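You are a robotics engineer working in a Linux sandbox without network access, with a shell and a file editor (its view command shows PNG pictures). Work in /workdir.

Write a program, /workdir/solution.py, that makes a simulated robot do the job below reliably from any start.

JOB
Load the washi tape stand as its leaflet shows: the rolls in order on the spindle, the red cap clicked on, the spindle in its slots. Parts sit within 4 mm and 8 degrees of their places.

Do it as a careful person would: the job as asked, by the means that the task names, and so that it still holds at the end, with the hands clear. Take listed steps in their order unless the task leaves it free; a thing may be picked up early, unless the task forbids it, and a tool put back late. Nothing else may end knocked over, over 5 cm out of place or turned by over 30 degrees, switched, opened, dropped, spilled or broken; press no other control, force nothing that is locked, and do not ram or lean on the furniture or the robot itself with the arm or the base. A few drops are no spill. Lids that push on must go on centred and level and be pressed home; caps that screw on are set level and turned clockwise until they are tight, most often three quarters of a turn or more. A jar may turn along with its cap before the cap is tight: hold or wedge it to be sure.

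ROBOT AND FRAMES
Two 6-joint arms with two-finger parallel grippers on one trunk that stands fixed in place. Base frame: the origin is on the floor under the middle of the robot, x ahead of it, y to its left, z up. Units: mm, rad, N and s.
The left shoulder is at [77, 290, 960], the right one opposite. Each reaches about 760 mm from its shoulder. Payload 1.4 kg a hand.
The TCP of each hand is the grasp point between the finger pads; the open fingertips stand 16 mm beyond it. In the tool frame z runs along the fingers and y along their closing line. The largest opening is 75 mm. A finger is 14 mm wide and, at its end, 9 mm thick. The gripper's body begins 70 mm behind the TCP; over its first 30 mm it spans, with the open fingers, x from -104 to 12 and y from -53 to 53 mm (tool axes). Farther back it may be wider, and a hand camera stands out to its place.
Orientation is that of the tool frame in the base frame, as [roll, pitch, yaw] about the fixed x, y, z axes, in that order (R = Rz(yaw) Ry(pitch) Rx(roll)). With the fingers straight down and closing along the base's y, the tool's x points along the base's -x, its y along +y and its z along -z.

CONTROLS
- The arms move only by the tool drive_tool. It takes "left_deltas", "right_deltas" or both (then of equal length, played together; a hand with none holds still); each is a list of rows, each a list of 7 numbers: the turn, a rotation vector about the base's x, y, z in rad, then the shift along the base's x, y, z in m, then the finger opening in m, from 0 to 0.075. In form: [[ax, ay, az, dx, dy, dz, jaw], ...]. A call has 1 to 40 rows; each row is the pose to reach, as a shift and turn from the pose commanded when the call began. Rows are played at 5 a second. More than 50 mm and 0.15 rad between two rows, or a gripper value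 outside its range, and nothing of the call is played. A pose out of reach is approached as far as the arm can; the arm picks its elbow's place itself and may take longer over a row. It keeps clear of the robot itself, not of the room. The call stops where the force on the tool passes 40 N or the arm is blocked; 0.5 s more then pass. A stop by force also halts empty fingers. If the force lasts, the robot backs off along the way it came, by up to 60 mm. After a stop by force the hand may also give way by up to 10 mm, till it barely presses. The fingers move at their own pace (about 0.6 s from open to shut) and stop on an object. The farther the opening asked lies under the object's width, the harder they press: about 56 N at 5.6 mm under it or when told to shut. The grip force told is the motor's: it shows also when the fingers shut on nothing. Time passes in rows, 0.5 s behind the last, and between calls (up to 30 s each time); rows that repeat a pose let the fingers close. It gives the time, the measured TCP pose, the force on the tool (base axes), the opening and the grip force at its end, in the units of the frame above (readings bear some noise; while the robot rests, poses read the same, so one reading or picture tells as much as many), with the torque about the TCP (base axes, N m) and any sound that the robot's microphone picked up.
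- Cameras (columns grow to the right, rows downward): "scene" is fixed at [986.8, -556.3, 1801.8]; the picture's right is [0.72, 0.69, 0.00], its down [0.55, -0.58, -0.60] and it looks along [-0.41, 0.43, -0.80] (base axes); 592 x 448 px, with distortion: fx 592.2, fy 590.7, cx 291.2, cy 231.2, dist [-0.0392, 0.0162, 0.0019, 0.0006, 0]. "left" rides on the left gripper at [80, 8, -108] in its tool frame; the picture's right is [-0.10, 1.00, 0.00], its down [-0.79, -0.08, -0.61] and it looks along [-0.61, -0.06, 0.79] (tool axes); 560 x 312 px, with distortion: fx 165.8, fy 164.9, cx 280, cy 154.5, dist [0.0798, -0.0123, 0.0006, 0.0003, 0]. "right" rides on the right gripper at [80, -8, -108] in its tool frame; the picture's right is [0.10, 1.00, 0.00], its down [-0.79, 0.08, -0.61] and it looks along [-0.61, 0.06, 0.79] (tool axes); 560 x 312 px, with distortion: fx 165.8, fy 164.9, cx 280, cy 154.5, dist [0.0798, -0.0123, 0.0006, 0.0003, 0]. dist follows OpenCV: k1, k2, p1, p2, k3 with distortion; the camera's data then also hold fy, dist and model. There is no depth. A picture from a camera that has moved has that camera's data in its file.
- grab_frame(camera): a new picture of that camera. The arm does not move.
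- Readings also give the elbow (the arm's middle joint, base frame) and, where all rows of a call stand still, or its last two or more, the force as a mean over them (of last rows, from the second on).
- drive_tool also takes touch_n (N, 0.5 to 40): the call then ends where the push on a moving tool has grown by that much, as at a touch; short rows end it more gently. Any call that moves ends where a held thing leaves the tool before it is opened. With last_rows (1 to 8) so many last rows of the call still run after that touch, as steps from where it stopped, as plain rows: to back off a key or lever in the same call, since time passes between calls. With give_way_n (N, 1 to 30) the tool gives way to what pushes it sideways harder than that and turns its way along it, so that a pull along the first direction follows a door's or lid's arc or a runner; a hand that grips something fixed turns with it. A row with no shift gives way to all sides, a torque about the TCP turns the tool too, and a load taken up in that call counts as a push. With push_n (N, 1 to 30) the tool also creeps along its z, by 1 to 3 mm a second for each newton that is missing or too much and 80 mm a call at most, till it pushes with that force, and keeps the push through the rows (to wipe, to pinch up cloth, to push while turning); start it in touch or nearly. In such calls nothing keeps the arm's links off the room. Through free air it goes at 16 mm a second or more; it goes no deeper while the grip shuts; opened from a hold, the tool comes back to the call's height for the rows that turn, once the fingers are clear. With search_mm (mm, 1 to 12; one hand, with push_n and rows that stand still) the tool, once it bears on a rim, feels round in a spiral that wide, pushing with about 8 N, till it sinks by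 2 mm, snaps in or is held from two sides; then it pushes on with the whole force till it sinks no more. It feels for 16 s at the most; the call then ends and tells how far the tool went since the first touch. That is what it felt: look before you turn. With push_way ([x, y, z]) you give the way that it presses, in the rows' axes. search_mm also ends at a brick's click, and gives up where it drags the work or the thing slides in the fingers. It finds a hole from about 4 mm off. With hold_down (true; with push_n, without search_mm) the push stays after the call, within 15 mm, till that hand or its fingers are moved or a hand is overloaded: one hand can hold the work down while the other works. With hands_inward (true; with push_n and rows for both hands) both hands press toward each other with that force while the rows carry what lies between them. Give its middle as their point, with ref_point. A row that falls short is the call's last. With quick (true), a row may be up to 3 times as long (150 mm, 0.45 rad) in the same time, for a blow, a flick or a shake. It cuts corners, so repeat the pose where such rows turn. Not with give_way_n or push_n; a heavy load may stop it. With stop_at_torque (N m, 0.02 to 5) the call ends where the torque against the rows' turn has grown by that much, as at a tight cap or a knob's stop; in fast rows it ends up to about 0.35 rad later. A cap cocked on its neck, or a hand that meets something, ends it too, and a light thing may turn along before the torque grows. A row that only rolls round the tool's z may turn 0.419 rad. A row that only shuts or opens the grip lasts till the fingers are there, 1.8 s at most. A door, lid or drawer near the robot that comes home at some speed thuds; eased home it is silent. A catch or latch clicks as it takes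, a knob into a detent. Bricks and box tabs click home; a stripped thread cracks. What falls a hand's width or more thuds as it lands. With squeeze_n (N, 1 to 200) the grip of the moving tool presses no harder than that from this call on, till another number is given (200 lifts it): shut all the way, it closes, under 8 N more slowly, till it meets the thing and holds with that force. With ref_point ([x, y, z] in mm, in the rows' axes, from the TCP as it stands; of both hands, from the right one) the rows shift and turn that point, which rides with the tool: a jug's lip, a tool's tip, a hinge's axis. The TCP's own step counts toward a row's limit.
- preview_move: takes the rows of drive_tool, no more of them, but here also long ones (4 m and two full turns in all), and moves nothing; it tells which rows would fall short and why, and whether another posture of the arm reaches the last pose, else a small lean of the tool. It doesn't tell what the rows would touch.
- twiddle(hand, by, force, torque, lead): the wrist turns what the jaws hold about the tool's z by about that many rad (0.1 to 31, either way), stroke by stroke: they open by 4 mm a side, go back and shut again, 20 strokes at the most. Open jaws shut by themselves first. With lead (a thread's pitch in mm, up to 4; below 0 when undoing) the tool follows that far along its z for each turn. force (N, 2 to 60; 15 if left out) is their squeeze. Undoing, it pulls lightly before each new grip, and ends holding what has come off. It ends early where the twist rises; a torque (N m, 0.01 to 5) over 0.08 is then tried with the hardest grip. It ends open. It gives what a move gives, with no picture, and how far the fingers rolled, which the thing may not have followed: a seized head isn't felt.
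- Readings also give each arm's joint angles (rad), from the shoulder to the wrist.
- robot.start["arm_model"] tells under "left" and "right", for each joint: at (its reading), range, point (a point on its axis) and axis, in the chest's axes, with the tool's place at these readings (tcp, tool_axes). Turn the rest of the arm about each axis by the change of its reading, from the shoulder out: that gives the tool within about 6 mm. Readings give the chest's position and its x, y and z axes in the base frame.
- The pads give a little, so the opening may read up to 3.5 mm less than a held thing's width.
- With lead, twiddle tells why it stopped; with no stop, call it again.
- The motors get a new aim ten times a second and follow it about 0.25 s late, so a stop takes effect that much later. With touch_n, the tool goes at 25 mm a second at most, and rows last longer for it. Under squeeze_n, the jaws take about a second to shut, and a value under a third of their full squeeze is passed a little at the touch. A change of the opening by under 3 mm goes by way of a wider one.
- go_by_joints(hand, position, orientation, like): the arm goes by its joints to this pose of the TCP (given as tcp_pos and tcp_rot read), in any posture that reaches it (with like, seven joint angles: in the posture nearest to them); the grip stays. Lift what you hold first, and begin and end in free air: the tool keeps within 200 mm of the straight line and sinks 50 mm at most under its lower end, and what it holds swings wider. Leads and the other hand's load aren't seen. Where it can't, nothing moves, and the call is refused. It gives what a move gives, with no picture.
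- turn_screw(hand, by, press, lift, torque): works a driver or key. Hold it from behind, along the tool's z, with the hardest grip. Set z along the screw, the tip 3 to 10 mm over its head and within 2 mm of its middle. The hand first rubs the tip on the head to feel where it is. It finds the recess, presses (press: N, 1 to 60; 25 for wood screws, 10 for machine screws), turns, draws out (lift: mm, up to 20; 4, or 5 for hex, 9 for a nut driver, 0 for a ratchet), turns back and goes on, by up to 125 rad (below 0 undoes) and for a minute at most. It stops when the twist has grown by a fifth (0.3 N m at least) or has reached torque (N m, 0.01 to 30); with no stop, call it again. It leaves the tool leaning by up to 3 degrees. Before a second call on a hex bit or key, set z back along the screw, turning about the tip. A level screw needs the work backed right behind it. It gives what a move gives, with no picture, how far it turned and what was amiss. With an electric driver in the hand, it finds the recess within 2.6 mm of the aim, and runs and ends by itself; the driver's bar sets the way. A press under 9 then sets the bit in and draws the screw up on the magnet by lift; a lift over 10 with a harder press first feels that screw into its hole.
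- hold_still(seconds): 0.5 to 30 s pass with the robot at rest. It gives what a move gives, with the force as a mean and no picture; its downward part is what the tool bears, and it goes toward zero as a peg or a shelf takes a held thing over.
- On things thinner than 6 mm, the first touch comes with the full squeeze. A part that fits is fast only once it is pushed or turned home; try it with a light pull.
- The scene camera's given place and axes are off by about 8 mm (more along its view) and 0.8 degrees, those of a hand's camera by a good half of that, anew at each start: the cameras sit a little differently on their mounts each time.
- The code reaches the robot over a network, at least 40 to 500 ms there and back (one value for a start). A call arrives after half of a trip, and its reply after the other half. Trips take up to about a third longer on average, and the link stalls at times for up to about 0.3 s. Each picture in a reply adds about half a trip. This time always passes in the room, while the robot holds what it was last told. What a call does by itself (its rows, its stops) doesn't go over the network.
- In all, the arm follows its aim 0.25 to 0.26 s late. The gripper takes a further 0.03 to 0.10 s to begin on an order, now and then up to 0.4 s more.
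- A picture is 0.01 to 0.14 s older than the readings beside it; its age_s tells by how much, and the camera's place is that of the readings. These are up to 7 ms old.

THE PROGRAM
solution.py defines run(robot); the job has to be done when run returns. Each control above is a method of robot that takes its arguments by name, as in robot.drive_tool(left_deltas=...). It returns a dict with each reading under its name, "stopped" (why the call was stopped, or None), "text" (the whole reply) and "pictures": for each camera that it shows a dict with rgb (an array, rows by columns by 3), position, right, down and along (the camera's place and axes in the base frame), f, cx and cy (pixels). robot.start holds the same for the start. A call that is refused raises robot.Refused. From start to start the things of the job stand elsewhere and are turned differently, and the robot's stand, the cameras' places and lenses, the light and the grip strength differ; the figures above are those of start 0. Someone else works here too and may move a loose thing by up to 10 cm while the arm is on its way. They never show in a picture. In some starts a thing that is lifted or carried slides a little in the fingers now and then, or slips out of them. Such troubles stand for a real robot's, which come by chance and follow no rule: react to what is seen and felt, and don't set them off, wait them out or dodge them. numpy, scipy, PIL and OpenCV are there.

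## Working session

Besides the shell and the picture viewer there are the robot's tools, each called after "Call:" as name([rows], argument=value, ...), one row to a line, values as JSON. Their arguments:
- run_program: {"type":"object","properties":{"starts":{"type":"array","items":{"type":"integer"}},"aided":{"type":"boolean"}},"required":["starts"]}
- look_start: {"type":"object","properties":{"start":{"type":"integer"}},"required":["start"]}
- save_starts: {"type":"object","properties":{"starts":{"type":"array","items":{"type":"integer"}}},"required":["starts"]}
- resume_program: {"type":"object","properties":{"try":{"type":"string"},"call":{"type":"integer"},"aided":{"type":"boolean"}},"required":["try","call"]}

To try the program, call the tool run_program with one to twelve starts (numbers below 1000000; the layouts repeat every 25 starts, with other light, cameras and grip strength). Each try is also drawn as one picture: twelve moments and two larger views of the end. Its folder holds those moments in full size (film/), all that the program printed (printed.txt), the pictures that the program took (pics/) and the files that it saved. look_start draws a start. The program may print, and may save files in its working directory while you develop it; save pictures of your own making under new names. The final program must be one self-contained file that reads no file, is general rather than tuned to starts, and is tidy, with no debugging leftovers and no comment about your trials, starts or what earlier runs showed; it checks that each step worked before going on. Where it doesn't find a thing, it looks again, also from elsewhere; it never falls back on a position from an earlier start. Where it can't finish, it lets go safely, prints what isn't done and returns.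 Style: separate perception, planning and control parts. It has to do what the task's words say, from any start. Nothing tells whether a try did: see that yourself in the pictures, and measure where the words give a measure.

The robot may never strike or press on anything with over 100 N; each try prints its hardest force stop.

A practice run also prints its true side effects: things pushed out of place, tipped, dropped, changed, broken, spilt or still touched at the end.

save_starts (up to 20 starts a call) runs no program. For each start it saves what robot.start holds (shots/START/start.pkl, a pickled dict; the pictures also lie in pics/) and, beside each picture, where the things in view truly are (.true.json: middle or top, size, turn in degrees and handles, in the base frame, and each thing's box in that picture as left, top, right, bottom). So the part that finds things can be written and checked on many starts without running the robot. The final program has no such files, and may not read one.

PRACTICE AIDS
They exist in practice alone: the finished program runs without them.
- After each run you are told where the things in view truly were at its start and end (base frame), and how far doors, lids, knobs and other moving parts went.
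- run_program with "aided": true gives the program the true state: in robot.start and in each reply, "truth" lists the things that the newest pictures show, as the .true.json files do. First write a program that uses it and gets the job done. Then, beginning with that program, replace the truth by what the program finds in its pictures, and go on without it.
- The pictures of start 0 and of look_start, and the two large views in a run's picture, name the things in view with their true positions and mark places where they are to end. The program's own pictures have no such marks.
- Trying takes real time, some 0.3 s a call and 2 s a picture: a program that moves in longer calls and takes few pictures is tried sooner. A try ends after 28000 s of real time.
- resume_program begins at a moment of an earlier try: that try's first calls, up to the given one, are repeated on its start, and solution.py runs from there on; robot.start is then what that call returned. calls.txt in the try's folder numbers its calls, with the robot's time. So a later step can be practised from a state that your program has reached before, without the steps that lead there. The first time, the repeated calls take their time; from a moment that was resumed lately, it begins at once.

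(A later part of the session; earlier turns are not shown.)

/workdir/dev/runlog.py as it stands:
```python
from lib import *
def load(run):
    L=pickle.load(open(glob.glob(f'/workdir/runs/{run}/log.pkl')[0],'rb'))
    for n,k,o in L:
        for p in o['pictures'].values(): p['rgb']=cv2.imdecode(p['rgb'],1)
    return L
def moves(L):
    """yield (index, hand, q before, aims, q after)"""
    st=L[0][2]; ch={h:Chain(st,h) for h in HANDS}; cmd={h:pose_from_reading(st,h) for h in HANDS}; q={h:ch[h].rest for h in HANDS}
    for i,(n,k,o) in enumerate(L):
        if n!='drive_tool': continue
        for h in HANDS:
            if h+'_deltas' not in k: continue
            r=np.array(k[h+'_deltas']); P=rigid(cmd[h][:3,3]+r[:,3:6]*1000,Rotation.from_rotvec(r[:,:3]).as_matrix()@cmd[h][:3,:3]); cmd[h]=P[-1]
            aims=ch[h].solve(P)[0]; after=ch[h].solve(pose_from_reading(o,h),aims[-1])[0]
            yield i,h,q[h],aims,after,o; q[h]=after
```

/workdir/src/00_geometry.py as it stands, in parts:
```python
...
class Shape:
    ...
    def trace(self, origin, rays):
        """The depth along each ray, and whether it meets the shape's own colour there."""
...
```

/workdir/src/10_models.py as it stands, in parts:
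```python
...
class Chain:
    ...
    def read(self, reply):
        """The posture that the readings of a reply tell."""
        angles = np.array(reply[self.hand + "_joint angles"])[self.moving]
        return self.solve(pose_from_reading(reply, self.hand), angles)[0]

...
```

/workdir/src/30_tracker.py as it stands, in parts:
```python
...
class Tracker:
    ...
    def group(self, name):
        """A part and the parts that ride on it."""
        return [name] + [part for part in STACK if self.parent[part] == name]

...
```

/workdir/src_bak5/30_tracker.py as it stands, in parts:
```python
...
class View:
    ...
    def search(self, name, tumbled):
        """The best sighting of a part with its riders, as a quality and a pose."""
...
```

Call:
run_program(starts=[15,17,18,19,21,22,27,29], aided=true)

```text
start 15: the program ran to its end; ended at 660 s after 288 calls; force stops 0; side effects: none; picture: runs/025_start15/film.png
truly, at the start (base frame, mm): tape stand middle [464.0, 35.0, 761.0], turned 110.0 degrees; tape spindle middle [588.0, 113.0, 783.0], turned 54.0 degrees; yellow washi tape roll middle [578.0, -52.0, 737.0], turned -132.0 degrees; teal washi tape roll middle [545.0, -183.0, 742.0], turned 41.0 degrees; pink washi tape roll middle [338.0, 2.0, 737.0], turned -50.0 degrees; blue washi tape roll middle [655.0, -8.0, 740.0], turned -171.0 degrees; spindle cap middle [495.0, 200.0, 739.0], turned -64.0 degrees; carousel knob middle [636.0, -276.0, 743.0], turned -45.0 degrees; tape stand leaflet middle [708.0, 221.0, 863.0], turned -45.0 degrees
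truly, at the end (base frame, mm): tape stand middle [463.0, 34.0, 761.0], turned 110.0 degrees; tape spindle middle [464.0, 31.0, 776.0], turned 20.0 degrees; yellow washi tape roll middle [474.0, 4.0, 775.0], turned -160.0 degrees; teal washi tape roll middle [466.0, 24.0, 775.0], turned -160.0 degrees; pink washi tape roll middle [459.0, 44.0, 775.0], turned 20.0 degrees; blue washi tape roll middle [453.0, 60.0, 775.0], turned -160.0 degrees; spindle cap middle [446.0, 78.0, 776.0], turned -159.0 degrees
Setback: the pink moved
Setback: the blue did not go over the spindle
Setback: the spindle did not go into the slots
Setback: the spindle did not go into the slots
Setback: the spindle did not go into the slots
Done: the rolls and the cap are on the spindle, and it lies in the stand.
calls 289 pics 112 real 1232 cpu 158 t 659.2

start 17: the program ran to its end; ended at 476 s after 182 calls; force stops 0; side effects: none; picture: runs/025_start17/film.png
truly, at the start (base frame, mm): tape stand middle [376.0, 173.0, 761.0], turned 1.0 degrees; tape spindle middle [501.0, -54.0, 783.0], turned -54.0 degrees; yellow washi tape roll middle [358.0, 16.0, 737.0], turned -175.0 degrees; teal washi tape roll middle [300.0, -179.0, 742.0], turned -61.0 degrees; pink washi tape roll middle [432.0, 26.0, 737.0], turned 0.0 degrees; blue washi tape roll middle [391.0, -88.0, 740.0], turned -146.0 degrees; spindle cap middle [495.0, -165.0, 739.0], turned 153.0 degrees; bearing ring middle [300.0, -375.0, 734.0], turned -90.0 degrees; carousel foot middle [380.0, -510.0, 805.0], turned -90.0 degrees; carousel knob middle [305.0, -295.0, 743.0], turned -90.0 degrees; yellow pen cup middle [320.0, -632.0, 774.0], turned -98.0 degrees; carousel turntable middle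 [465.0, -315.0, 786.0], turned -70.0 degrees; teal pen cup middle [489.0, -638.0, 768.0], turned 82.0 degrees; blue pen cup middle [327.0, -735.0, 762.0], turned 5.0 degrees; tape stand leaflet middle [705.0, -43.0, 863.0], turned -96.0 degrees; red pen cup middle [479.0, -732.0, 780.0], turned -80.0 degrees
truly, at the end (base frame, mm): tape stand middle [376.0, 173.0, 761.0], turned 1.0 degrees; tape spindle middle [380.0, 172.0, 776.0], turned 91.0 degrees; yellow washi tape roll middle [408.0, 173.0, 775.0], turned 91.0 degrees; teal washi tape roll middle [387.0, 173.0, 775.0], turned 91.0 degrees; pink washi tape roll middle [366.0, 172.0, 775.0], turned -89.0 degrees; blue washi tape roll middle [349.0, 172.0, 775.0], turned 91.0 degrees; spindle cap middle [330.0, 172.0, 776.0], turned 91.0 degrees; carousel knob middle [305.0, -295.0, 743.0], turned -90.0 degrees; bearing ring middle [300.0, -375.0, 734.0], turned -90.0 degrees; carousel turntable middle [465.0, -315.0, 786.0], turned -70.0 degrees; carousel foot middle [380.0, -510.0, 805.0], turned -90.0 degrees
Setback: the right arm did not get there: right hand out of reach, approached as far as the arm can
Done: the rolls and the cap are on the spindle, and it lies in the stand.
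calls 182 pics 66 real 854 cpu 124 t 474.7

start 18: the program ran to its end; ended at 646 s after 253 calls; force stops 0; side effects: none; picture: runs/025_start18/film.png
truly, at the start (base frame, mm): tape stand middle [576.0, 117.0, 761.0], turned -74.0 degrees; tape spindle middle [372.0, 315.0, 783.0], turned -68.0 degrees; yellow washi tape roll middle [558.0, 288.0, 737.0], turned -34.0 degrees; teal washi tape roll middle [571.0, -84.0, 742.0], turned 152.0 degrees; pink washi tape roll middle [475.0, 64.0, 737.0], turned 146.0 degrees; blue washi tape roll middle [503.0, 352.0, 740.0], turned 1.0 degrees; spindle cap middle [449.0, 234.0, 739.0], turned 31.0 degrees; tape stand leaflet middle [723.0, 351.0, 863.0], turned -43.0 degrees
truly, at the end (base frame, mm): tape stand middle [576.0, 117.0, 761.0], turned -74.0 degrees; tape spindle middle [577.0, 115.0, 776.0], turned -164.0 degrees; yellow washi tape roll middle [584.0, 88.0, 775.0], turned -164.0 degrees; teal washi tape roll middle [578.0, 108.0, 775.0], turned 16.0 degrees; pink washi tape roll middle [573.0, 128.0, 775.0], turned 16.0 degrees; blue washi tape roll middle [568.0, 145.0, 775.0], turned -164.0 degrees; spindle cap middle [562.0, 163.0, 776.0], turned -164.0 degrees
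Setback: the left arm did not get there: injected drop
Setback: the cap moved
Setback: the spindle is not where it should be
Done: the rolls and the cap are on the spindle, and it lies in the stand.
calls 254 pics 97 real 1314 cpu 247 t 645.4

start 19: the program ran to its end; ended at 520 s after 201 calls; force stops 0; side effects: none; picture: runs/025_start19/film.png
truly, at the start (base frame, mm): tape stand middle [353.0, -72.0, 761.0], turned 101.0 degrees; tape spindle middle [335.0, 90.0, 783.0], turned -40.0 degrees; yellow washi tape roll middle [473.0, -115.0, 737.0], turned 157.0 degrees; teal washi tape roll middle [599.0, -61.0, 742.0], turned -26.0 degrees; pink washi tape roll middle [660.0, 80.0, 737.0], turned 98.0 degrees; blue washi tape roll middle [466.0, 2.0, 740.0], turned -97.0 degrees; spindle cap middle [539.0, 73.0, 739.0], turned -94.0 degrees; tape stand leaflet middle [565.0, 320.0, 863.0], turned 4.0 degrees
truly, at the end (base frame, mm): tape stand middle [353.0, -72.0, 761.0], turned 101.0 degrees; tape spindle middle [352.0, -69.0, 776.0], turned 11.0 degrees; yellow washi tape roll middle [347.0, -42.0, 775.0], turned -169.0 degrees; teal washi tape roll middle [351.0, -62.0, 775.0], turned 11.0 degrees; pink washi tape roll middle [355.0, -82.0, 775.0], turned 12.0 degrees; blue washi tape roll middle [358.0, -100.0, 775.0], turned -169.0 degrees; spindle cap middle [362.0, -119.0, 776.0], turned -169.0 degrees; tape stand leaflet middle [565.0, 320.0, 863.0], turned 4.0 degrees
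Setback: injected knock
Done: the rolls and the cap are on the spindle, and it lies in the stand.
calls 202 pics 73 real 920 cpu 167 t 519.3

start 21: the program ran to its end; ended at 492 s after 183 calls; force stops 0; side effects: none; picture: runs/025_start21/film.png
truly, at the start (base frame, mm): tape stand middle [543.0, -34.0, 761.0], turned 135.0 degrees; tape spindle middle [349.0, 76.0, 783.0], turned 157.0 degrees; yellow washi tape roll middle [471.0, 202.0, 737.0], turned -163.0 degrees; teal washi tape roll middle [399.0, -68.0, 742.0], turned 125.0 degrees; pink washi tape roll middle [539.0, 136.0, 737.0], turned 160.0 degrees; blue washi tape roll middle [653.0, -9.0, 740.0], turned -118.0 degrees; spindle cap middle [434.0, 59.0, 739.0], turned 123.0 degrees; tape stand leaflet middle [699.0, 208.0, 863.0], turned -45.0 degrees; carousel knob middle [636.0, -276.0, 743.0], turned -45.0 degrees; bearing ring middle [689.0, -336.0, 734.0], turned -45.0 degrees
truly, at the end (base frame, mm): tape stand middle [543.0, -34.0, 761.0], turned 135.0 degrees; tape spindle middle [545.0, -36.0, 776.0], turned -135.0 degrees; yellow washi tape roll middle [564.0, -56.0, 775.0], turned -135.0 degrees; teal washi tape roll middle [550.0, -41.0, 775.0], turned -135.0 degrees; pink washi tape roll middle [536.0, -27.0, 775.0], turned -135.0 degrees; blue washi tape roll middle [523.0, -15.0, 775.0], turned -135.0 degrees; spindle cap middle [509.0, 0.0, 776.0], turned -135.0 degrees
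Setback: the left arm did not get there: injected drop
Done: the rolls and the cap are on the spindle, and it lies in the stand.
calls 184 pics 69 real 861 cpu 170 t 491.3

start 22: the program ran to its end; ended at 192 s after 71 calls; force stops 0; side effects: wt teal on the floor; picture: runs/025_start22/film.png
truly, at the start (base frame, mm): tape stand middle [519.0, 82.0, 761.0], turned 49.0 degrees; tape spindle middle [519.0, -80.0, 783.0], turned 33.0 degrees; yellow washi tape roll middle [373.0, 117.0, 737.0], turned -132.0 degrees; teal washi tape roll middle [417.0, 28.0, 742.0], turned -18.0 degrees; pink washi tape roll middle [408.0, 246.0, 737.0], turned 110.0 degrees; blue washi tape roll middle [314.0, 211.0, 740.0], turned 45.0 degrees; spindle cap middle [264.0, 126.0, 739.0], turned 18.0 degrees; tape stand leaflet middle [722.0, 281.0, 863.0], turned -42.0 degrees; carousel knob middle [601.0, -170.0, 743.0], turned -45.0 degrees
truly, at the end (base frame, mm): tape stand middle [519.0, 82.0, 761.0], turned 49.0 degrees; tape spindle middle [519.0, -80.0, 783.0], turned 33.0 degrees; yellow washi tape roll middle [518.0, -80.0, 755.0], turned -161.0 degrees; pink washi tape roll middle [408.0, 246.0, 737.0], turned 110.0 degrees; blue washi tape roll middle [314.0, 211.0, 740.0], turned 45.0 degrees; spindle cap middle [264.0, 126.0, 739.0], turned 18.0 degrees
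Setback: the right arm did not get there: injected drop
Setback: no way found to take the teal to its place
Setback: no way found to take the teal to its place
Setback: no way found to take the teal to its place
Not done: the teal onto the spindle, the pink onto the spindle, the blue onto the spindle, the cap onto the spindle, the spindle into the stand
calls 72 pics 32 real 379 cpu 71 t 191.9

start 27: the program ran to its end; ended at 520 s after 210 calls; force stops 0; side effects: none; picture: runs/025_start27/film.png
truly, at the start (base frame, mm): tape stand middle [364.0, 209.0, 761.0], turned -175.0 degrees; tape spindle middle [559.0, 161.0, 783.0], turned 142.0 degrees; yellow washi tape roll middle [348.0, -184.0, 737.0], turned 150.0 degrees; teal washi tape roll middle [358.0, -55.0, 742.0], turned 25.0 degrees; pink washi tape roll middle [357.0, 48.0, 737.0], turned -42.0 degrees; blue washi tape roll middle [476.0, 48.0, 740.0], turned -165.0 degrees; spindle cap middle [417.0, 123.0, 739.0], turned 156.0 degrees; carousel knob middle [355.0, -245.0, 743.0], turned -90.0 degrees; bearing ring middle [350.0, -325.0, 734.0], turned -90.0 degrees; carousel turntable middle [515.0, -265.0, 786.0], turned -70.0 degrees
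truly, at the end (base frame, mm): tape stand middle [364.0, 209.0, 761.0], turned -175.0 degrees; tape spindle middle [367.0, 210.0, 776.0], turned -85.0 degrees; yellow washi tape roll middle [395.0, 212.0, 775.0], turned -85.0 degrees; teal washi tape roll middle [374.0, 210.0, 775.0], turned 95.0 degrees; pink washi tape roll middle [354.0, 208.0, 775.0], turned 95.0 degrees; blue washi tape roll middle [336.0, 207.0, 775.0], turned -85.0 degrees; spindle cap middle [317.0, 205.0, 776.0], turned 95.0 degrees; bearing ring middle [350.0, -325.0, 734.0], turned -90.0 degrees; carousel knob middle [355.0, -245.0, 743.0], turned -90.0 degrees; carousel foot middle [430.0, -460.0, 805.0], turned -90.0 degrees; carousel turntable middle [515.0, -265.0, 786.0], turned -70.0 degrees; yellow pen cup middle [370.0, -582.0, 774.0], turned -98.0 degrees
Setback: the left arm did not get there: injected drop
Setback: the cap is turned only halfway up
Done: the rolls and the cap are on the spindle, and it lies in the stand.
calls 211 pics 84 real 904 cpu 184 t 519.7

start 29: the program ran to its end; ended at 367 s after 161 calls; force stops 0; side effects: none; picture: runs/025_start29/film.png
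truly, at the start (base frame, mm): tape stand middle [457.0, 90.0, 761.0], turned -15.0 degrees; tape spindle middle [526.0, -164.0, 783.0], turned -155.0 degrees; yellow washi tape roll middle [600.0, 108.0, 737.0], turned 124.0 degrees; teal washi tape roll middle [384.0, -92.0, 742.0], turned 145.0 degrees; pink washi tape roll middle [573.0, -101.0, 737.0], turned 167.0 degrees; blue washi tape roll middle [329.0, 51.0, 740.0], turned 40.0 degrees; spindle cap middle [407.0, 215.0, 739.0], turned 123.0 degrees; carousel knob middle [636.0, -276.0, 743.0], turned -45.0 degrees
truly, at the end (base frame, mm): tape stand middle [457.0, 90.0, 761.0], turned -15.0 degrees; tape spindle middle [514.0, -94.0, 755.0], turned -169.0 degrees; yellow washi tape roll middle [519.0, -121.0, 754.0], turned 11.0 degrees; teal washi tape roll middle [516.0, -100.0, 755.0], turned -169.0 degrees; pink washi tape roll middle [511.0, -79.0, 754.0], turned -169.0 degrees; blue washi tape roll middle [507.0, -62.0, 755.0], turned 11.0 degrees; spindle cap middle [407.0, 215.0, 739.0], turned 123.0 degrees
Setback: injected knock
Setback: no way found to take the spindle to its place
Setback: no way found to take the spindle to its place
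Setback: no way found to take the spindle to its place
Not done: the cap onto the spindle, the spindle into the stand
calls 162 pics 61 real 689 cpu 153 t 367.0
```

```bash
cd /workdir; cp -r src src_bak6; grep -n "PLAN\|SETBACK\|FAULT" runs/025_start15/trace.txt | cut -c1-170; cat dev/tr.sh
```

```text
2:[0] PLAN yellow pick 2.0 left 41 [585. -52. 730.] [585. -52. 730.] 
19:[18] PLAN yellow deliver 0.0 left 41 [591. -63. 744.] [610. 102. 765.] 
32:[32] PLAN teal pick 2.5 right 12 [ 561. -194.  730.] [ 561. -194.  730.] 
43:[42] PLAN teal set down 2.8 right 12 [ 556. -198.  751.] [448. -90. 730.] 
50:[48] PLAN teal pick 0.7 left 35 [449. -90. 730.] [449. -90. 730.] 
61:[58] PLAN teal deliver 0.0 left 34 [446. -88. 748.] [607. 100. 764.] 
77:[76] PLAN pink pick 1.0 left 28 [353.  -7. 730.] [353.  -7. 730.] 
83:[82] SETBACK the pink moved
89:[87] PLAN pink pick 1.1 left 28 [346.  63. 730.] [346.  63. 730.] 
99:[96] PLAN pink deliver 0.9 left 28 [347.  63. 754.] [604. 101. 789.] 
112:[110] PLAN blue pick 2.7 right 50 [670. -23. 730.] [670. -23. 730.] 
123:[121] PLAN blue deliver 1.0 right 49 [666. -24. 746.] [604. 100. 804.] 
137:[138] SETBACK the blue did not go over the spindle
143:[143] PLAN blue deliver 3.1 right 51 [610. 104. 854.] [603.  99. 804.] 
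155:[156] PLAN cap pick 1.1 left 28 [516. 188. 730.] [516. 188. 730.] 
166:[167] FAULT turn impossible
167:[167] PLAN cap deliver 1.1 left 29 [514. 188. 752.] [603. 100. 825.] 
184:[186] PLAN spindle pick 3.8 right 62 [604. 100. 730.] [604. 100. 730.] 
195:[196] PLAN spindle deliver 3.5 right 62 [601.  99. 741.] [461.  77. 775.] 
207:[212] SETBACK the spindle did not go into the slots
213:[217] PLAN spindle deliver 3.3 right 62 [462.  76. 835.] [497. -30. 775.] 
221:[228] SETBACK the spindle did not go into the slots
227:[233] PLAN spindle set down 2.7 right 62 [497. -27. 833.] [345.   4. 730.] 
234:[240] PLAN spindle pick 0.7 left -40 [343.   2. 730.] [343.   2. 730.] 
245:[252] PLAN spindle deliver 0.2 left -40 [340.   3. 751.] [496. -30. 775.] 
255:[265] SETBACK the spindle did not go into the slots
261:[270] PLAN spindle deliver 1.6 left -42 [497. -33. 838.] [496. -30. 775.] 
#!/bin/sh
# tr.sh run from to
awk -v a=$2 -v b=$3 '{ i=substr($1,2)+0; if (i>=a && i<=b) print }' /workdir/runs/$1/trace.txt | sed 's/ F \[.*//' | cut -c1-${4:-190}
```

```bash
cd /workdir && dev/tr.sh 025_start15 186 290 230
```

```text
[186]   look left  st93 ca88 ye85 te84 pi89 bl78
[186] PLAN spindle pick 3.8 right 62 [604. 100. 730.] [604. 100. 730.] 
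[187]   travel left 2 [ 237.  315. 1015.] miss [-3.  -0.1 -0.1] [0.  0.3 0.3]
[188]   travel right 2 [601.  91. 883.] miss [-0.1 -1.3 -3.5] [-0.5  0.5 -0.3]
[189]   look right ca97 te65!0.1 pi83 bl82
[190]   settle miss [ 0.9 -0.5 -0.9] [-0.1 -0.1 -0.1]
[191]   look right ca89 te85 pi86 bl81
[192]   glide miss [ 0.4 -0.1  2.2] [ 0.1  0.  -0.2]
[193]   look right st53 sp91 ca62 ye82 te73 pi84 bl73
[194]   jaw 0 49.7
[195]   glide miss [ -2.2  -1.3 -10.7] [-0.4  0.9  0.1]
[196]   look right st66 sp71 ca62 ye85 te60 pi64 bl77 | spindle-stand [123.2  76.1  33.2] tilt 1 grip 62 [48.  0. 37.] TRUE [120.  78.  33.] tilt 1/0
[196] PLAN spindle deliver 3.5 right 62 [601.  99. 741.] [461.  77. 775.] 
[198]   travel right 4 [476.  19. 841.] miss [-0.8 -0.4 -4.7] [-0.3 -0.1  0.5]
[200]   look right st78 sp81 ca38 ye87 te96 pi39 bl31!0.9 | spindle-stand [-2.3  4.3 71. ] tilt 89 grip 63 [48.  0. 37.] TRUE [-3.  4. 73.] tilt 88/0
[200]   look scene st87!0.1 | spindle-stand [-2.3  4.3 71. ] tilt 89 grip 63 [48.  0. 37.] TRUE [-3.  4. 73.] tilt 88/0
[203]   settle miss [1.1 0.7 1. ] [-0.1 -0.1 -0. ]
[204]   look right st83 sp68 ca33!0.4 ye86 te96 pi79 bl34!0.9 | spindle-stand [ 0.7  2.9 56.6] tilt 90 grip 63 [48.  0. 38.] TRUE [ 0.  2. 59.] tilt 89/0
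[207]   settle miss [-1.1  0.3 -0.3] [ 0.  0. -0.]
[208]   look right st76 sp79 ca57 ye83 te96 pi45 bl36 | spindle-stand [-1.7  2.8 56.7] tilt 89 grip 63 [48.  0. 38.] TRUE [-3.  1. 59.] tilt 90/0
[209]   glide miss [ 0.9 -0.   0.3] [-0.3  0.1 -0.1]
[210]   look right st72 sp74 ca66 ye87 te96 pi46 bl55 | spindle-stand [-1.1  2.7 28.4] tilt 89 grip 63 [48.  0. 38.] TRUE [-2.  2. 30.] tilt 89/0
[211]   glide miss [-1.1  0.4  6.7] [ 0.3  0.6 -0.2]
[212]   look right st67 sp74 ca47 ye85 te95 pi44 bl55 | spindle-stand [-1.1  2.6 20.7] tilt 90 grip 62 [47.  1. 38.] TRUE [-2.  2. 23.] tilt 90/0
[212] SETBACK the spindle did not go into the slots
[214]   glide miss [ 0.4 -0.2 -3.5] [-0.1  0.3 -0.1]
[217]   look scene st84!0.1 | spindle-stand [-0.7  2.5 72.3] tilt 90 grip 62 [47.  1. 38.] TRUE [-1.  2. 73.] tilt 92/0
[217]   look left  st75 sp72 ye0!0.2 | spindle-stand [ 1.5  0.6 74. ] tilt 90 grip 62 [47.  1. 38.] TRUE [-1.  2. 73.] tilt 92/0
[217]   look right st74 sp81 ca43 ye82 te96 pi49 bl44 | spindle-stand [-0.1  1.6 74.4] tilt 90 grip 62 [47. -0. 38.] TRUE [-1.  2. 73.] tilt 92/0
[217] SURVEY st(478, 23, 761) lost 
[217] PLAN spindle deliver 3.3 right 62 [462.  76. 835.] [497. -30. 775.] 
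[220]   travel right 4 [472.  25. 842.] miss [-0.9  0.1 -3.4] [ 0.8  0.5 -0.6]
[222]   look right st86 sp77 ca50 ye85 te93 pi55 bl78 | spindle-stand [-1.  -2.8 68.3] tilt 88 grip 62 [48.  1. 38.] TRUE [ 0. -3. 65.] tilt 88/0
[222]   look scene st87 sp49 ca60!0.1 ye79 te97 pi76 bl70 | spindle-stand [ 0.8 -3.2 64.3] tilt 88 grip 62 [47.  0. 38.] TRUE [ 0. -3. 65.] tilt 88/0
[225]   settle miss [ 0.3  0.5 -0.1] [-0.  -0.1  0. ]
[226]   look right st85 sp77 ca70 ye85 te95 pi72 bl79 | spindle-stand [ 0.8 -0.3 55.8] tilt 90 grip 62 [47.  1. 38.] TRUE [ 0.  0. 56.] tilt 91/0
[227]   glide miss [ 1.6  0.8 20. ] [-1.3 -1.6  0.4]
[228]   look right st80 sp78 ca70 ye85 te96 pi66 bl83 | spindle-stand [ 1.9  0.8 48.2] tilt 92 grip 62 [47.  1. 38.] TRUE [ 0.  2. 50.] tilt 93/0
[228] SETBACK the spindle did not go into the slots
[230]   glide miss [-1.3 -1.3 -6.9] [-0.8  0.5  0.1]
[233]   look scene st89 sp47 ca45!0.1 ye76 te85 pi59 bl63 | spindle-stand [ 1.  -0.9 70. ] tilt 92 grip 62 [47.  1. 38.] TRUE [-1.  0. 70.] tilt 94/0
[233]   look left  st65 | spindle-stand [ 1. -1. 70.] tilt 92 grip 62 [47.  1. 38.] TRUE [-1.  0. 70.] tilt 94/0
[233]   look right st85 sp84 ca72 ye85 te95 pi69 bl83 | spindle-stand [ 0.7 -0.2 69.6] tilt 92 grip 62 [47.  0. 38.] TRUE [-1.  0. 70.] tilt 94/0
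[233] SURVEY st(478, 22, 760) lost 
[233] PLAN spindle set down 2.7 right 62 [497. -27. 833.] [345.   4. 730.] 
[235]   travel right 4 [333.  -7. 818.] miss [-3.8 -3.7 -6.4] [-1.   0.9 -0.6]
[236]   look right st78 sp61 ca43 ye85 te86 pi63 bl69 | spindle-stand [-137.1  -24.6   48.5] tilt 2 grip 62 [47.  1. 39.] TRUE [-140.  -30.   50.] tilt 2/0
[237]   glide miss [-0.5  1.1 -1.3] [-0.   0.2 -0.1]
[238]   jaw 63 63.1
[239]   glide miss [1.5 1.6 4.8] [ 0.8 -0.6  0.3]
[240]   look right st78 ca95 te74 pi64 bl49
[240] PLAN spindle pick 0.7 left -40 [343.   2. 730.] [343.   2. 730.] 
[241]   travel right 3 [ 240. -315. 1017.] miss [ 0.4 -0.4  2. ] [-0.4 -0.6 -0.2]
[242]   travel left 2 [336.  -3. 884.] miss [-1.6 -0.5 -2.2] [-0.5  0.2  0.2]
[243]   look left  st92 ca89 te0!0.1 bl33!0.6
[246]   settle miss [ 0.1  0.2 -0.2] [-0.1  0.   0.1]
[247]   look left  st92 ca88 te0!0.1 bl38
[248]   glide miss [-0.2  0.8 -0.5] [0.1 0.1 0.2]
[249]   look left  st92 ca96 bl59
[250]   jaw 0 50.1
[251]   glide miss [-0.2  2.5 -3.1] [0.6 0.2 0. ]
[252]   look left  st85 ca95 bl70 | spindle-stand [-138.6  -20.    43.3] tilt 0 grip -40 [-33.   1.  48.] TRUE [-138.  -22.   42.] tilt 1/0
[252] PLAN spindle deliver 0.2 left -40 [340.   3. 751.] [496. -30. 775.] 
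[254]   travel left 4 [476.  26. 840.] miss [-1.2  1.1 -1. ] [ 0.3 -0.1 -0.2]
[256]   look left  st87 ca95 bl42 | spindle-stand [-5.6 -3.8 72.3] tilt 90 grip -41 [-32.   2.  48.] TRUE [-7. -5. 71.] tilt 90/0
[256]   look scene st88 sp33!0.4 ca67!0.1 ye77 te79 pi58 bl32!0.5 | spindle-stand [-6.3 -4.2 72.2] tilt 90 grip -41 [-33.   0.  48.] TRUE [-7. -5. 71.] tilt 90/0
[258]   settle miss [-0.   0.7 -0.4] [0.  0.1 0.1]
[259]   look left  st90 ca96 bl40 | spindle-stand [ 2.3 -2.2 55.3] tilt 90 grip -41 [-32.   0.  48.] TRUE [ 2. -2. 54.] tilt 91/0
[262]   settle miss [-0.9 -0.5  0. ] [0.1 0.  0.1]
[263]   look left  st89 ca96 bl40 | spindle-stand [ 0.4 -4.4 55.8] tilt 90 grip -41 [-31.   0.  48.] TRUE [ 0. -4. 55.] tilt 92/0
[264]   glide miss [ 2.  -1.7  9. ] [-0.8 -0.8 -0.1]
[265]   look left  st81 ca94 bl28!0.5 | spindle-stand [ 3.2 -6.2 37.5] tilt 91 grip -41 [-32.   0.  47.] TRUE [ 3. -6. 38.] tilt 93/0
[265] SETBACK the spindle did not go into the slots
[267]   glide miss [-1.2  0.7 -2.7] [0.  0.4 0.1]
[270]   look scene st90 sp37 ca28!0.1 ye87 te84 pi65 bl53 | spindle-stand [ 2.1 -6.3 76.6] tilt 92 grip -42 [-32.  -1.  47.] TRUE [ 2. -6. 75.] tilt 93/0
[270]   look left  st93 ca96 bl45 | spindle-stand [ 1.9 -5.3 75.8] tilt 92 grip -42 [-32.   0.  47.] TRUE [ 2. -6. 75.] tilt 93/0
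[270]   look right st78 sp55 ye65 te0!0.1 | spindle-stand [ 1.8 -5.3 75.7] tilt 92 grip -42 [-32.   0.  47.] TRUE [ 2. -6. 75.] tilt 93/0
[270] SURVEY st(477, 23, 761) lost 
[270] PLAN spindle deliver 1.6 left -42 [497. -33. 838.] [496. -30. 775.] 
[271]   travel left 4 [474.  23. 842.] miss [-1.   1.3 -0.1] [-0.2  0.5 -0.1]
[273]   look left  st86 ca96 bl39 | spindle-stand [-0.4 -1.  75. ] tilt 91 grip -42 [-32.   0.  46.] TRUE [ 0. -1. 74.] tilt 91/0
[273]   look scene st90 sp35 ca0!0.1 ye84 te87 pi66 bl24!0.4 | spindle-stand [-0.5 -0.8 75.1] tilt 91 grip -42 [-32.   1.  46.] TRUE [ 0. -1. 74.] tilt 91/0
[276]   settle miss [0.4 0.3 0.5] [-0.  -0.1  0.1]
[277]   look left  st83 ca95 bl41 | spindle-stand [ 1.4 -2.  56.7] tilt 90 grip -42 [-32.   1.  46.] TRUE [ 2. -2. 56.] tilt 91/0
[278]   glide miss [0.5 0.5 1.4] [-0.   0.1  0.3]
[279]   look left  st72 ca94 bl28!0.4 | spindle-stand [ 1.5 -2.5 29.9] tilt 90 grip -42 [-32.   1.  47.] TRUE [ 1. -2. 29.] tilt 91/0
[280]   glide miss [ 0.4 -0.8  2.2] [-0.1 -0.1  0.2]
[281]   look left  st66 ca97 bl35 | spindle-stand [ 1.5 -3.7 15.8] tilt 90 grip -41 [-32.   2.  48.] TRUE [ 1. -3. 15.] tilt 90/0
[282]   jaw 63 62.8
[283]   glide miss [ 0.4 -1.1 -0.4] [-0.2 -0.2 -0.2]
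[284]   look left  st77 ca99 ye34!0.1 te52 pi61 bl60
[286]   look left  st79 ca99 ye35!0.1 te58 pi70 bl62
[286]   look scene st74 sp75 ca55!0.1 ye82 te88 pi70 bl68
[287]   travel left 2 [ 238.  316. 1016.] miss [-1.7  0.5  1. ] [ 0.3 -0.3 -0.1]
[288]   look scene st74 sp75 ca54!0.1 ye85 te90 pi58 bl70
```

```bash
cd /workdir && for r in 17 18; do echo == $r; grep -n "PLAN\|SETBACK\|FAULT\|ODD\|find\|SURVEY" runs/025_start$r/trace.txt | cut -d: -f2- | cut -c1-200; done
```

```text
== 17
[0] SURVEY st(382, 174, 761) sp(506, -54, 783) ca(500, -166, 738) ye(362, 16, 737) te(304, -177, 742) pi(437, 25, 737) bl(396, -87, 739) lost 
[0] PLAN yellow pick 0.3 right 28 [363.  16. 730.] [363.  16. 730.] 
[12] PLAN yellow deliver 0.0 right 28 [360.  12. 753.] [504. -58. 765.] 
[25] PLAN teal pick 0.1 right 20 [ 301. -181.  730.] [ 301. -181.  730.] 
[35] PLAN teal deliver 0.0 right 20 [ 302. -180.  755.] [503. -58. 764.] 
[49] PLAN pink pick 0.6 right 20 [433.  23. 730.] [433.  23. 730.] 
[60] PLAN pink deliver 0.9 right 20 [434.  21. 751.] [504. -58. 789.] 
[73] PLAN blue pick 0.7 right 20 [393. -91. 730.] [393. -91. 730.] 
[83] PLAN blue deliver 0.7 right 20 [391. -92. 753.] [504. -59. 804.] 
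[97] PLAN cap pick 0.0 right 20 [ 496. -170.  730.] [ 496. -170.  730.] 
[111]    ODD drive_tool None {'right hand out of reach, approached as far as the arm can': "row 4 (row 4: the arm would meet the robot's body; short by 6.0 mm and 0.0 rad)"}
[111] SETBACK the right arm did not get there: right hand out of reach, approached as far as the arm can
[115] SURVEY st(379, 170, 761) sp(504, -58, 783) lost 
[115] PLAN cap deliver 0.1 right 22 [447.  23. 812.] [504. -58. 824.] 
[132]    ODD drive_tool None {'heard': 'snap'}
[136] PLAN spindle pick 1.1 right -46 [505. -59. 730.] [505. -59. 730.] 
[150] PLAN spindle deliver 0.4 right -46 [501. -63. 748.] [435. 172. 775.] 
== 18
[0] SURVEY st(574, 117, 761) sp(370, 317, 783) ca(446, 235, 739) ye(556, 289, 737) te(569, -84, 742) pi(473, 64, 737) bl(501, 353, 739) lost 
[0] PLAN yellow pick 0.4 left 28 [556. 289. 730.] [556. 289. 730.] 
[11] PLAN yellow deliver 0.0 left 28 [556. 287. 751.] [372. 314. 765.] 
[26] PLAN teal pick 0.9 left 41 [571. -87. 730.] [571. -87. 730.] 
[37] PLAN teal deliver 0.1 left 40 [570. -84. 746.] [372. 316. 764.] 
[50] PLAN pink pick 0.7 left 12 [474.  64. 730.] [474.  64. 730.] 
[61] PLAN pink deliver 2.0 left 12 [471.  64. 753.] [370. 315. 790.] 
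[73] PLAN blue pick 0.9 left 28 [503. 352. 730.] [503. 352. 730.] 
[83] PLAN blue deliver 0.4 left 28 [502. 352. 753.] [370. 315. 805.] 
[101] PLAN cap pick 0.0 left 12 [447. 234. 730.] [447. 234. 730.] 
[112] PLAN cap deliver 0.1 left 13 [448. 234. 752.] [370. 316. 825.] 
[113] FAULT drop cap [450. 235. 851.]
[114]    ODD drive_tool None {'heard': 'thud'}
[115] SETBACK the left arm did not get there: injected drop
[119]   find cap True [486. 238. 748.] tilt 180
[119] SURVEY st(575, 117, 761) sp(369, 315, 784) ca(486, 237, 738)/180 lost 
[119] PLAN cap pick 12.1 left -140 [486. 238. 748.] [486. 238. 748.] 
[129] PLAN cap set down 11.6 left -141 [489. 238. 773.] [428. 196. 750.] 
[135]   find cap True [424. 202. 750.] tilt 113
[135] SETBACK the cap moved
[140] SURVEY st(575, 117, 761) sp(369, 315, 783) ca(419, 196, 746)/113 lost 
[140] PLAN cap pick 3.9 left 80 [424. 203. 750.] [424. 203. 750.] 
[153] PLAN cap set down 3.2 left 79 [423. 203. 774.] [469.  66. 740.] 
[159] PLAN cap pick 0.0 left 12 [471.  67. 730.] [471.  67. 730.] 
[170] PLAN cap deliver 0.1 left 13 [470.  67. 751.] [368. 314. 825.] 
[191]    ODD drive_tool None {'heard': 'snap'}
[195] PLAN spindle pick 0.6 left -46 [367. 316. 730.] [367. 316. 730.] 
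[208] PLAN spindle deliver 0.3 left -46 [364. 317. 751.] [590.  65. 776.] 
[212] SETBACK the spindle is not where it should be
[217] SURVEY st(574, 118, 761) lost 
[217] PLAN spindle set down 4.1 left -47 [598.   2. 827.] [409. 276. 730.] 
[224] PLAN spindle pick 1.8 left -35 [408. 279. 730.] [408. 279. 730.] 
[234] PLAN spindle deliver 1.9 left -35 [409. 278. 751.] [590.  64. 776.] 
```

```bash
cd /workdir && dev/tr.sh 025_start18 195 252 230; cat dev/show.py | head -30
```

```text
[195]   look left  st89 ca89 ye53 te79 pi70 bl77
[195] PLAN spindle pick 0.6 left -46 [367. 316. 730.] [367. 316. 730.] 
[196]   travel left 4 [366. 308. 885.] miss [-3.1 -0.5 -1. ] [-0.5 -0.3  1.3]
[197]   look left  ca89 bl42
[199]   settle miss [-0.1 -0.4  0.3] [-0.2  0.1 -0.2]
[200]   look left  ca89 bl55
[201]   glide miss [ 2.3 -1.6  0.3] [-0.1 -0.4  0.2]
[202]   look left  ca97 bl70
[203]   glide miss [-1.3 -0.2 -1.4] [ 0.2  0.4 -0. ]
[204]   glide miss [-2.2  0.8  0.7] [ 0.3 -0.  -0.2]
[205]   look left  ca97 bl68
[206]   jaw 0 50.1
[207]   glide miss [-2.3  0.9 -2.6] [ 0.3  0.5 -0.1]
[208]   look left  ca96 bl78 | spindle-stand [-209.7  197.1   42.8] tilt 1 grip -46 [-37.  -1.  46.] TRUE [-208.  198.   42.] tilt 1/0
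[208] PLAN spindle deliver 0.3 left -46 [364. 317. 751.] [590.  65. 776.] 
[210]   travel left 4 [570. 123. 841.] miss [-2.3  1.6 -1.7] [0.8 0.5 0.4]
[212]   retry spindle ['stand']
[212]   look left  st97 ca5!1.0 bl0!0.7 | spindle-stand [-6.1 -0.2 66.6] tilt 89 grip -46 [-38.  -1.  46.] TRUE [ 12. -65.  66.] tilt 89/0
[212]   look scene st31!0.7 sp0!0.4 ca0!0.1 ye0!0.9 te0!0.4 pi0!0.3 bl0!0.4 | spindle-stand [-6.1 -0.2 66.6] tilt 89 grip -46 [-38.  -1.  46.] TRUE [ 12. -65.  66.] tilt 89/0
[212] SETBACK the spindle is not where it should be
[214]   glide miss [-2.9  0.6 -8.7] [ 0.3  1.  -0. ]
[217]   look scene st32!0.7 sp0!0.4 ca0!0.1 ye0!0.9 te1!0.3 pi0!0.3 bl0!0.4 | spindle-stand [-8.9  0.5 68.7] tilt 88 grip -46 [-38.  -1.  46.] TRUE [  9. -64.  67.] tilt 88/0
[217]   retry spindle ['stand']
[217]   look left  st97 ca6!1.0 bl0!0.6 | spindle-stand [-9.1  1.  68.2] tilt 88 grip -46 [-38.  -1.  46.] TRUE [  9. -64.  67.] tilt 88/0
[217]   look right st75 sp0!0.3 ye0!0.8 te0!0.6 pi0!0.2 bl0!0.2 | spindle-stand [-9.2  1.  68.2] tilt 88 grip -46 [-38.  -1.  46.] TRUE [  9. -64.  67.] tilt 88/0
[217] SURVEY st(574, 118, 761) lost 
[217] PLAN spindle set down 4.1 left -47 [598.   2. 827.] [409. 276. 730.] 
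[219]   travel left 4 [405. 269. 889.] miss [-2.7 -1.3 -2.6] [-0.5  0.2  0.5]
[220]   look left  st78!0.1 ca94 te0!0.1 bl59 | spindle-stand [-168.5  156.5   54.7] tilt 1 grip -47 [-88.  -4.  91.] TRUE [-164.  155.   56.] tilt 1/0
[221]   glide miss [-2.7  0.5 -0.6] [ 0.5  0.3 -0.2]
[222]   jaw 40 39.7
[223]   glide miss [ 1.1 -0.  -0.5] [ 0.1 -0.   0.1]
[224]   look left  st81!0.1 ca89 te0!0.1 bl44
[224] PLAN spindle pick 1.8 left -35 [408. 279. 730.] [408. 279. 730.] 
[225]   travel left 4 [404. 286. 882.] miss [-5.8  0.7 -3.1] [ 0.9  0.4 -1.1]
[226]   look left  st92 ca91 bl49
[228]   settle miss [-0.  -0.7 -0.1] [ 0.1 -0.1 -0. ]
[229]   look left  st92 ca91 bl52
[230]   glide miss [-1.1 -0.4 -1. ] [0.1 0.2 0. ]
[231]   look left  st83 ca97 bl63
[232]   jaw 0 50.2
[233]   glide miss [ 0.1 -0.2 -2.1] [-0.1  0.1 -0. ]
[234]   look left  st94 ca96 bl78 | spindle-stand [-165.3  160.3   43.6] tilt 0 grip -35 [-29.  -1.  50.] TRUE [-163.  160.   43.] tilt 0/0
[234] PLAN spindle deliver 1.9 left -35 [409. 278. 751.] [590.  64. 776.] 
[236]   travel left 4 [580. 121. 845.] miss [3.5 1.7 4.8] [ 0.5 -0.6  0.5]
[238]   look left  st80 ca95 bl58 | spindle-stand [ 4.4  2.2 75.6] tilt 90 grip -35 [-28.  -0.  49.] TRUE [ 5.  0. 75.] tilt 89/0
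[238]   look scene st88 sp40 ye81 te92 pi58 bl37 | spindle-stand [ 5.   1.7 75. ] tilt 89 grip -35 [-28.   1.  50.] TRUE [ 5.  0. 75.] tilt 89/0
[241]   settle miss [-0.1 -1.3 -0.4] [0.  0.2 0.2]
[242]   look left  st91 ca97 bl53 | spindle-stand [ 0.1 -1.5 55.3] tilt 91 grip -36 [-28.   1.  49.] TRUE [ 0. -3. 56.] tilt 91/0
[243]   glide miss [0.6 1.3 0.7] [ 0.  -0.   0.2]
[244]   look left  st69 ca93 bl28!0.4 | spindle-stand [ 0.1 -0.8 28.7] tilt 90 grip -35 [-28.   1.  49.] TRUE [ 1. -2. 29.] tilt 90/0
[245]   glide miss [0.  0.1 0.2] [ 0.2 -0.1 -0.1]
[246]   look left  st63 ca97 bl44!0.1 | spindle-stand [ 0.1 -0.7 14.3] tilt 90 grip -35 [-28.   1.  49.] TRUE [ 1. -2. 15.] tilt 90/0
[247]   jaw 63 63.2
[248]   glide miss [-0.   0.4 -5.9] [ 0.1  0.5 -0.1]
[249]   look left  st81 ca99 te66 bl58
[251]   look left  st82 ca98 te66 bl58
[251]   look scene st72 sp85 ca26!0.1 ye90 te79 pi79 bl62
[252]   travel left 2 [ 240.  315. 1018.] miss [-0.3 -0.6  3. ] [ 0.1 -0.3 -0.1]
# show.py run out.png scale idx[:x0,y0,x1,y1] ...
from runlog import *
L=load(sys.argv[1]); sc=float(sys.argv[3]); ims=[]
for a in sys.argv[4:]:
    i,_,box=a.partition(':'); p=list(L[int(i)][2]['pictures'].values())[0]; im=p['rgb'][...,::-1]
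    if box: x0,y0,x1,y1=map(int,box.split(',')); im=im[y0:y1,x0:x1]
    im=np.clip(im*(130/np.percentile(im,80)),0,255).astype(np.uint8)
    ims.append(cv2.resize(im,None,fx=sc,fy=sc,interpolation=cv2.INTER_CUBIC))
h=max(i.shape[0] for i in ims); ims=[cv2.copyMakeBorder(i,0,h-i.shape[0],0,4,0) for i in ims]
cv2.imwrite(sys.argv[2],np.hstack(ims))
```

```bash
cd /workdir && cat > dev/t_layin.py <<'E'
import re,glob,numpy as np,pickle,sys
for d in sorted(glob.glob('runs/0[2-9]*_start*')):
    try: T=open(d+'/trace.txt').read().split('\n')
    except: continue
    yaw=None; out=[]; goal=None
    for i,l in enumerate(T):
        m=re.search(r'PLAN spindle deliver \S+ (\w+) (\S+) \[(.*?)\] \[(.*?)\]',l)
        if m: goal=np.array(m.group(4).split(),float); out.append(f'| {m.group(1)[0]}{m.group(2)}'); continue
        m=re.search(r'SURVEY st\((.*?)\)',l)
        if m: st=np.array(m.group(1).split(','),float)
        if 'PLAN' in l: goal=None
        if 'did not go into' in l: out.append('FAIL')
        m=re.search(r'spindle-stand \[(.*?)\] tilt (\d+).*TRUE \[(.*?)\] tilt (\d+)',l)
        if m and goal is not None and 'scene' not in l:
            e=np.array(m.group(1).split(),float); t=np.array(m.group(3).split(),float)
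            if e[2]<62:
                u=(st-goal)[:2]; u/=np.linalg.norm(u); v=np.array([-u[1],u[0]])
                out.append(f'[{t[2]-14.5:.0f}: {e[:2]@u+2.75:.1f}/{t[:2]@u+2.75:.1f} x{t[:2]@v:.0f}]')
    print(d[5:],' '.join(out))
E
python3 dev/t_layin.py | cut -c1-260
```

```text
021_start45 | r-46
021_start50 | l-41 [42: 1.5/1.8 x-1] [40: -0.2/-0.2 x-2] [40: 0.8/0.8 x-1] [16: -1.7/-1.2 x-0] [0: -1.6/-0.2 x-0]
021_start53 | l-40 [40: 2.8/2.0 x-2] [42: 0.2/-0.1 x-1] [16: 0.6/-0.1 x-1] [0: -0.4/-0.8 x-1]
021_start62 | l-40
021_start63 | l-46 [40: 1.6/1.8 x0] [42: 0.2/0.8 x0] [14: 0.7/0.8 x0] [0: 0.3/-0.4 x-1]
021_start65 | l-46 [44: 1.3/0.5 x-0] [44: -0.1/-1.4 x0] [16: -0.1/-0.7 x-1] [4: 0.8/-1.4 x0]
021_start66 | l-40 [40: -1.2/-1.3 x-2] [42: -0.3/-0.2 x1] [42: -0.3/-0.2 x1] [14: 1.3/1.8 x0] [2: -0.5/-0.2 x0]
021_start67 | r-45 [42: 1.2/0.8 x1] [42: 0.2/-0.2 x2] [16: 1.4/-0.2 x1] [0: -0.5/-0.2 x0]
021_start68 | l-40 [38: 4.2/3.7 x-0] [40: -0.7/-2.3 x0] [14: -0.3/-1.1 x1] [0: -1.1/-0.7 x-1]
021_start69 | l-35 [38: 1.1/0.9 x1] [12: -0.2/0.8 x0] [0: -0.8/-0.2 x1]
021_start71 | l-41 [42: -0.1/-0.8 x-1] [40: 1.4/-0.1 x1] [42: 1.8/1.3 x-1] [42: 2.0/1.3 x1] [42: -0.2/-0.8 x1] [14: 1.5/0.6 x-1] [0: -1.1/-1.5 x-0]
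021_start72 | r-42 [38: 1.3/0.6 x2] [42: -1.4/-2.2 x1] [42: 0.8/-0.1 x-0] [14: 0.0/-0.0 x-2] [0: -0.9/-1.5 x-0]
022_start45 | r-40 [42: 0.4/1.3 x0] [18: -0.0/1.3 x0] [2: -0.5/1.3 x0]
022_start49 | r-45 [44: -1.6/-1.8 x2] [42: 0.2/0.0 x1] [16: -1.2/-0.4 x0] [0: 0.1/0.5 x-0]
022_start59 | r-45 [44: 0.8/0.9 x1] [16: 1.4/0.9 x1] [2: -0.4/-0.8 x0]
022_start70 | r-40 [42: 0.7/1.5 x3] [42: -0.1/0.7 x1] [16: 0.4/0.7 x1] [0: 0.5/1.3 x0]
023_start0 | l-41 [40: 1.5/-0.2 x-1] [40: 0.4/-1.2 x-1] [10: -1.2/-1.2 x-0] [0: -1.2/-1.2 x-0]
023_start1 | l-41 [40: 0.0/0.4 x-2] [14: -0.3/-0.4 x-0] [0: -0.4/0.8 x0]
023_start10 | l-40 [40: 0.3/-0.8 x-1] [16: -0.7/-0.8 x-1] [0: -0.6/-0.1 x0]
023_start2 | l-46 [44: 1.3/1.7 x-1] [42: 0.3/-0.2 x0] [16: 0.4/-0.1 x1] [0: -0.3/-0.2 x0]
023_start3 | l-40 [42: 0.2/-0.9 x-2] [40: -0.1/-1.6 x-1] [40: 0.1/-0.7 x1] [14: 0.4/-0.7 x1] [0: -1.6/-1.5 x0]
023_start4 | r-45 | l-61 [44: -1.2/-0.7 x1] [42: -1.2/-0.8 x-2] [42: 2.1/2.2 x2] [42: -0.9/-0.8 x-2] [14: -0.7/-0.7 x1] [0: -1.2/-1.7 x1]
023_start5 | l-45 [42: 0.3/-0.3 x-1] [16: 1.1/-0.3 x-1] [2: 1.0/-0.9 x0]
023_start6 | r-60 [44: -1.1/-0.2 x0] [14: 0.1/-0.2 x1] [0: -1.2/-1.2 x1]
023_start7 
023_start8 | r-41 | r-41 | r-41 | r-41 | r-41 | r-41 | r-41
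024_start0 
024_start1 | l-41 [40: -0.6/-0.4 x-0] [14: -1.4/-1.2 x1] [0: -0.9/0.8 x0]
024_start10 | r78 [28: -175.5/-175.9 x14]
024_start11 
024_start12 
024_start13 | l-46 | l-91 [42: 1.8/1.8 x1] [44: -1.6/-2.3 x-1] [42: -0.2/-1.3 x-1] [14: -0.0/-0.2 x0] [0: -0.5/-1.3 x-1]
024_start14 | l-34 | r-52 [48: -0.8/0.0 x1] [12: -0.6/-0.4 x0] [0: -1.0/-0.4 x0]
024_start2 
024_start3 | l-40 [40: 2.5/1.9 x-2] [40: 1.2/0.7 x1] [14: 0.5/-0.7 x1] [0: -0.3/-0.8 x-1]
024_start5 | l-46 [36: -144.3/-143.7 x-0] | l-41 [42: 0.4/-0.6 x-2] [42: 0.9/-0.3 x-1] [14: 0.9/-0.9 x0] [0: -0.7/-1.7 x-0]
024_start7 | l-41 [42: 0.8/-0.2 x1] [12: 0.0/-0.2 x1] [0: -1.7/-0.2 x0]
024_start8 | r-45 | r-42 [42: 0.1/-0.9 x-0] [14: 0.9/-0.0 x0] [0: 0.4/0.5 x-0]
025_start15 | r62 [44: 0.2/0.9 x1] [44: -0.4/0.9 x-3] [16: -0.2/0.2 x-1] [8: -0.1/0.2 x-1] FAIL | r62 [42: 2.2/2.8 x0] [36: 2.9/4.6 x-1] FAIL | l-40 [40: -0.1/0.2 x-1] [40: -1.5/-1.0 x1] [24: -4.2/-3.9 x-1] FAIL | l-42 [42: 0.4/0.2 x-1] [14: -0.1/0.5 x-0] [0: 
025_start17 | r-46 [38: 1.7/1.8 x1] [42: 1.6/1.8 x2] [44: -2.1/-2.2 x1] [42: 1.2/0.8 x2] [14: 0.7/0.8 x1] [2: -1.4/-1.2 x1]
025_start18 | l-46 | l-35 [42: 1.3/-0.1 x1] [14: 2.0/0.5 x-0] [0: 2.1/0.5 x-0]
025_start19 | r78 [34: -181.9/-179.6 x-2] | r-46 [40: 2.5/3.7 x-0] [42: -0.2/0.6 x-1] [16: -0.2/0.9 x1] [0: -0.8/-0.4 x-1]
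025_start21 | l-40 | l-51 [42: -1.0/-0.8 x-1] [42: 0.2/-0.1 x-0] [14: 0.8/-0.1 x-0] [0: 0.0/-0.1 x-0]
025_start22 
025_start27 | l-45 [42: 0.2/0.6 x-2] [16: 0.7/0.6 x-2] [2: -0.2/-0.3 x-1]
025_start29 
```

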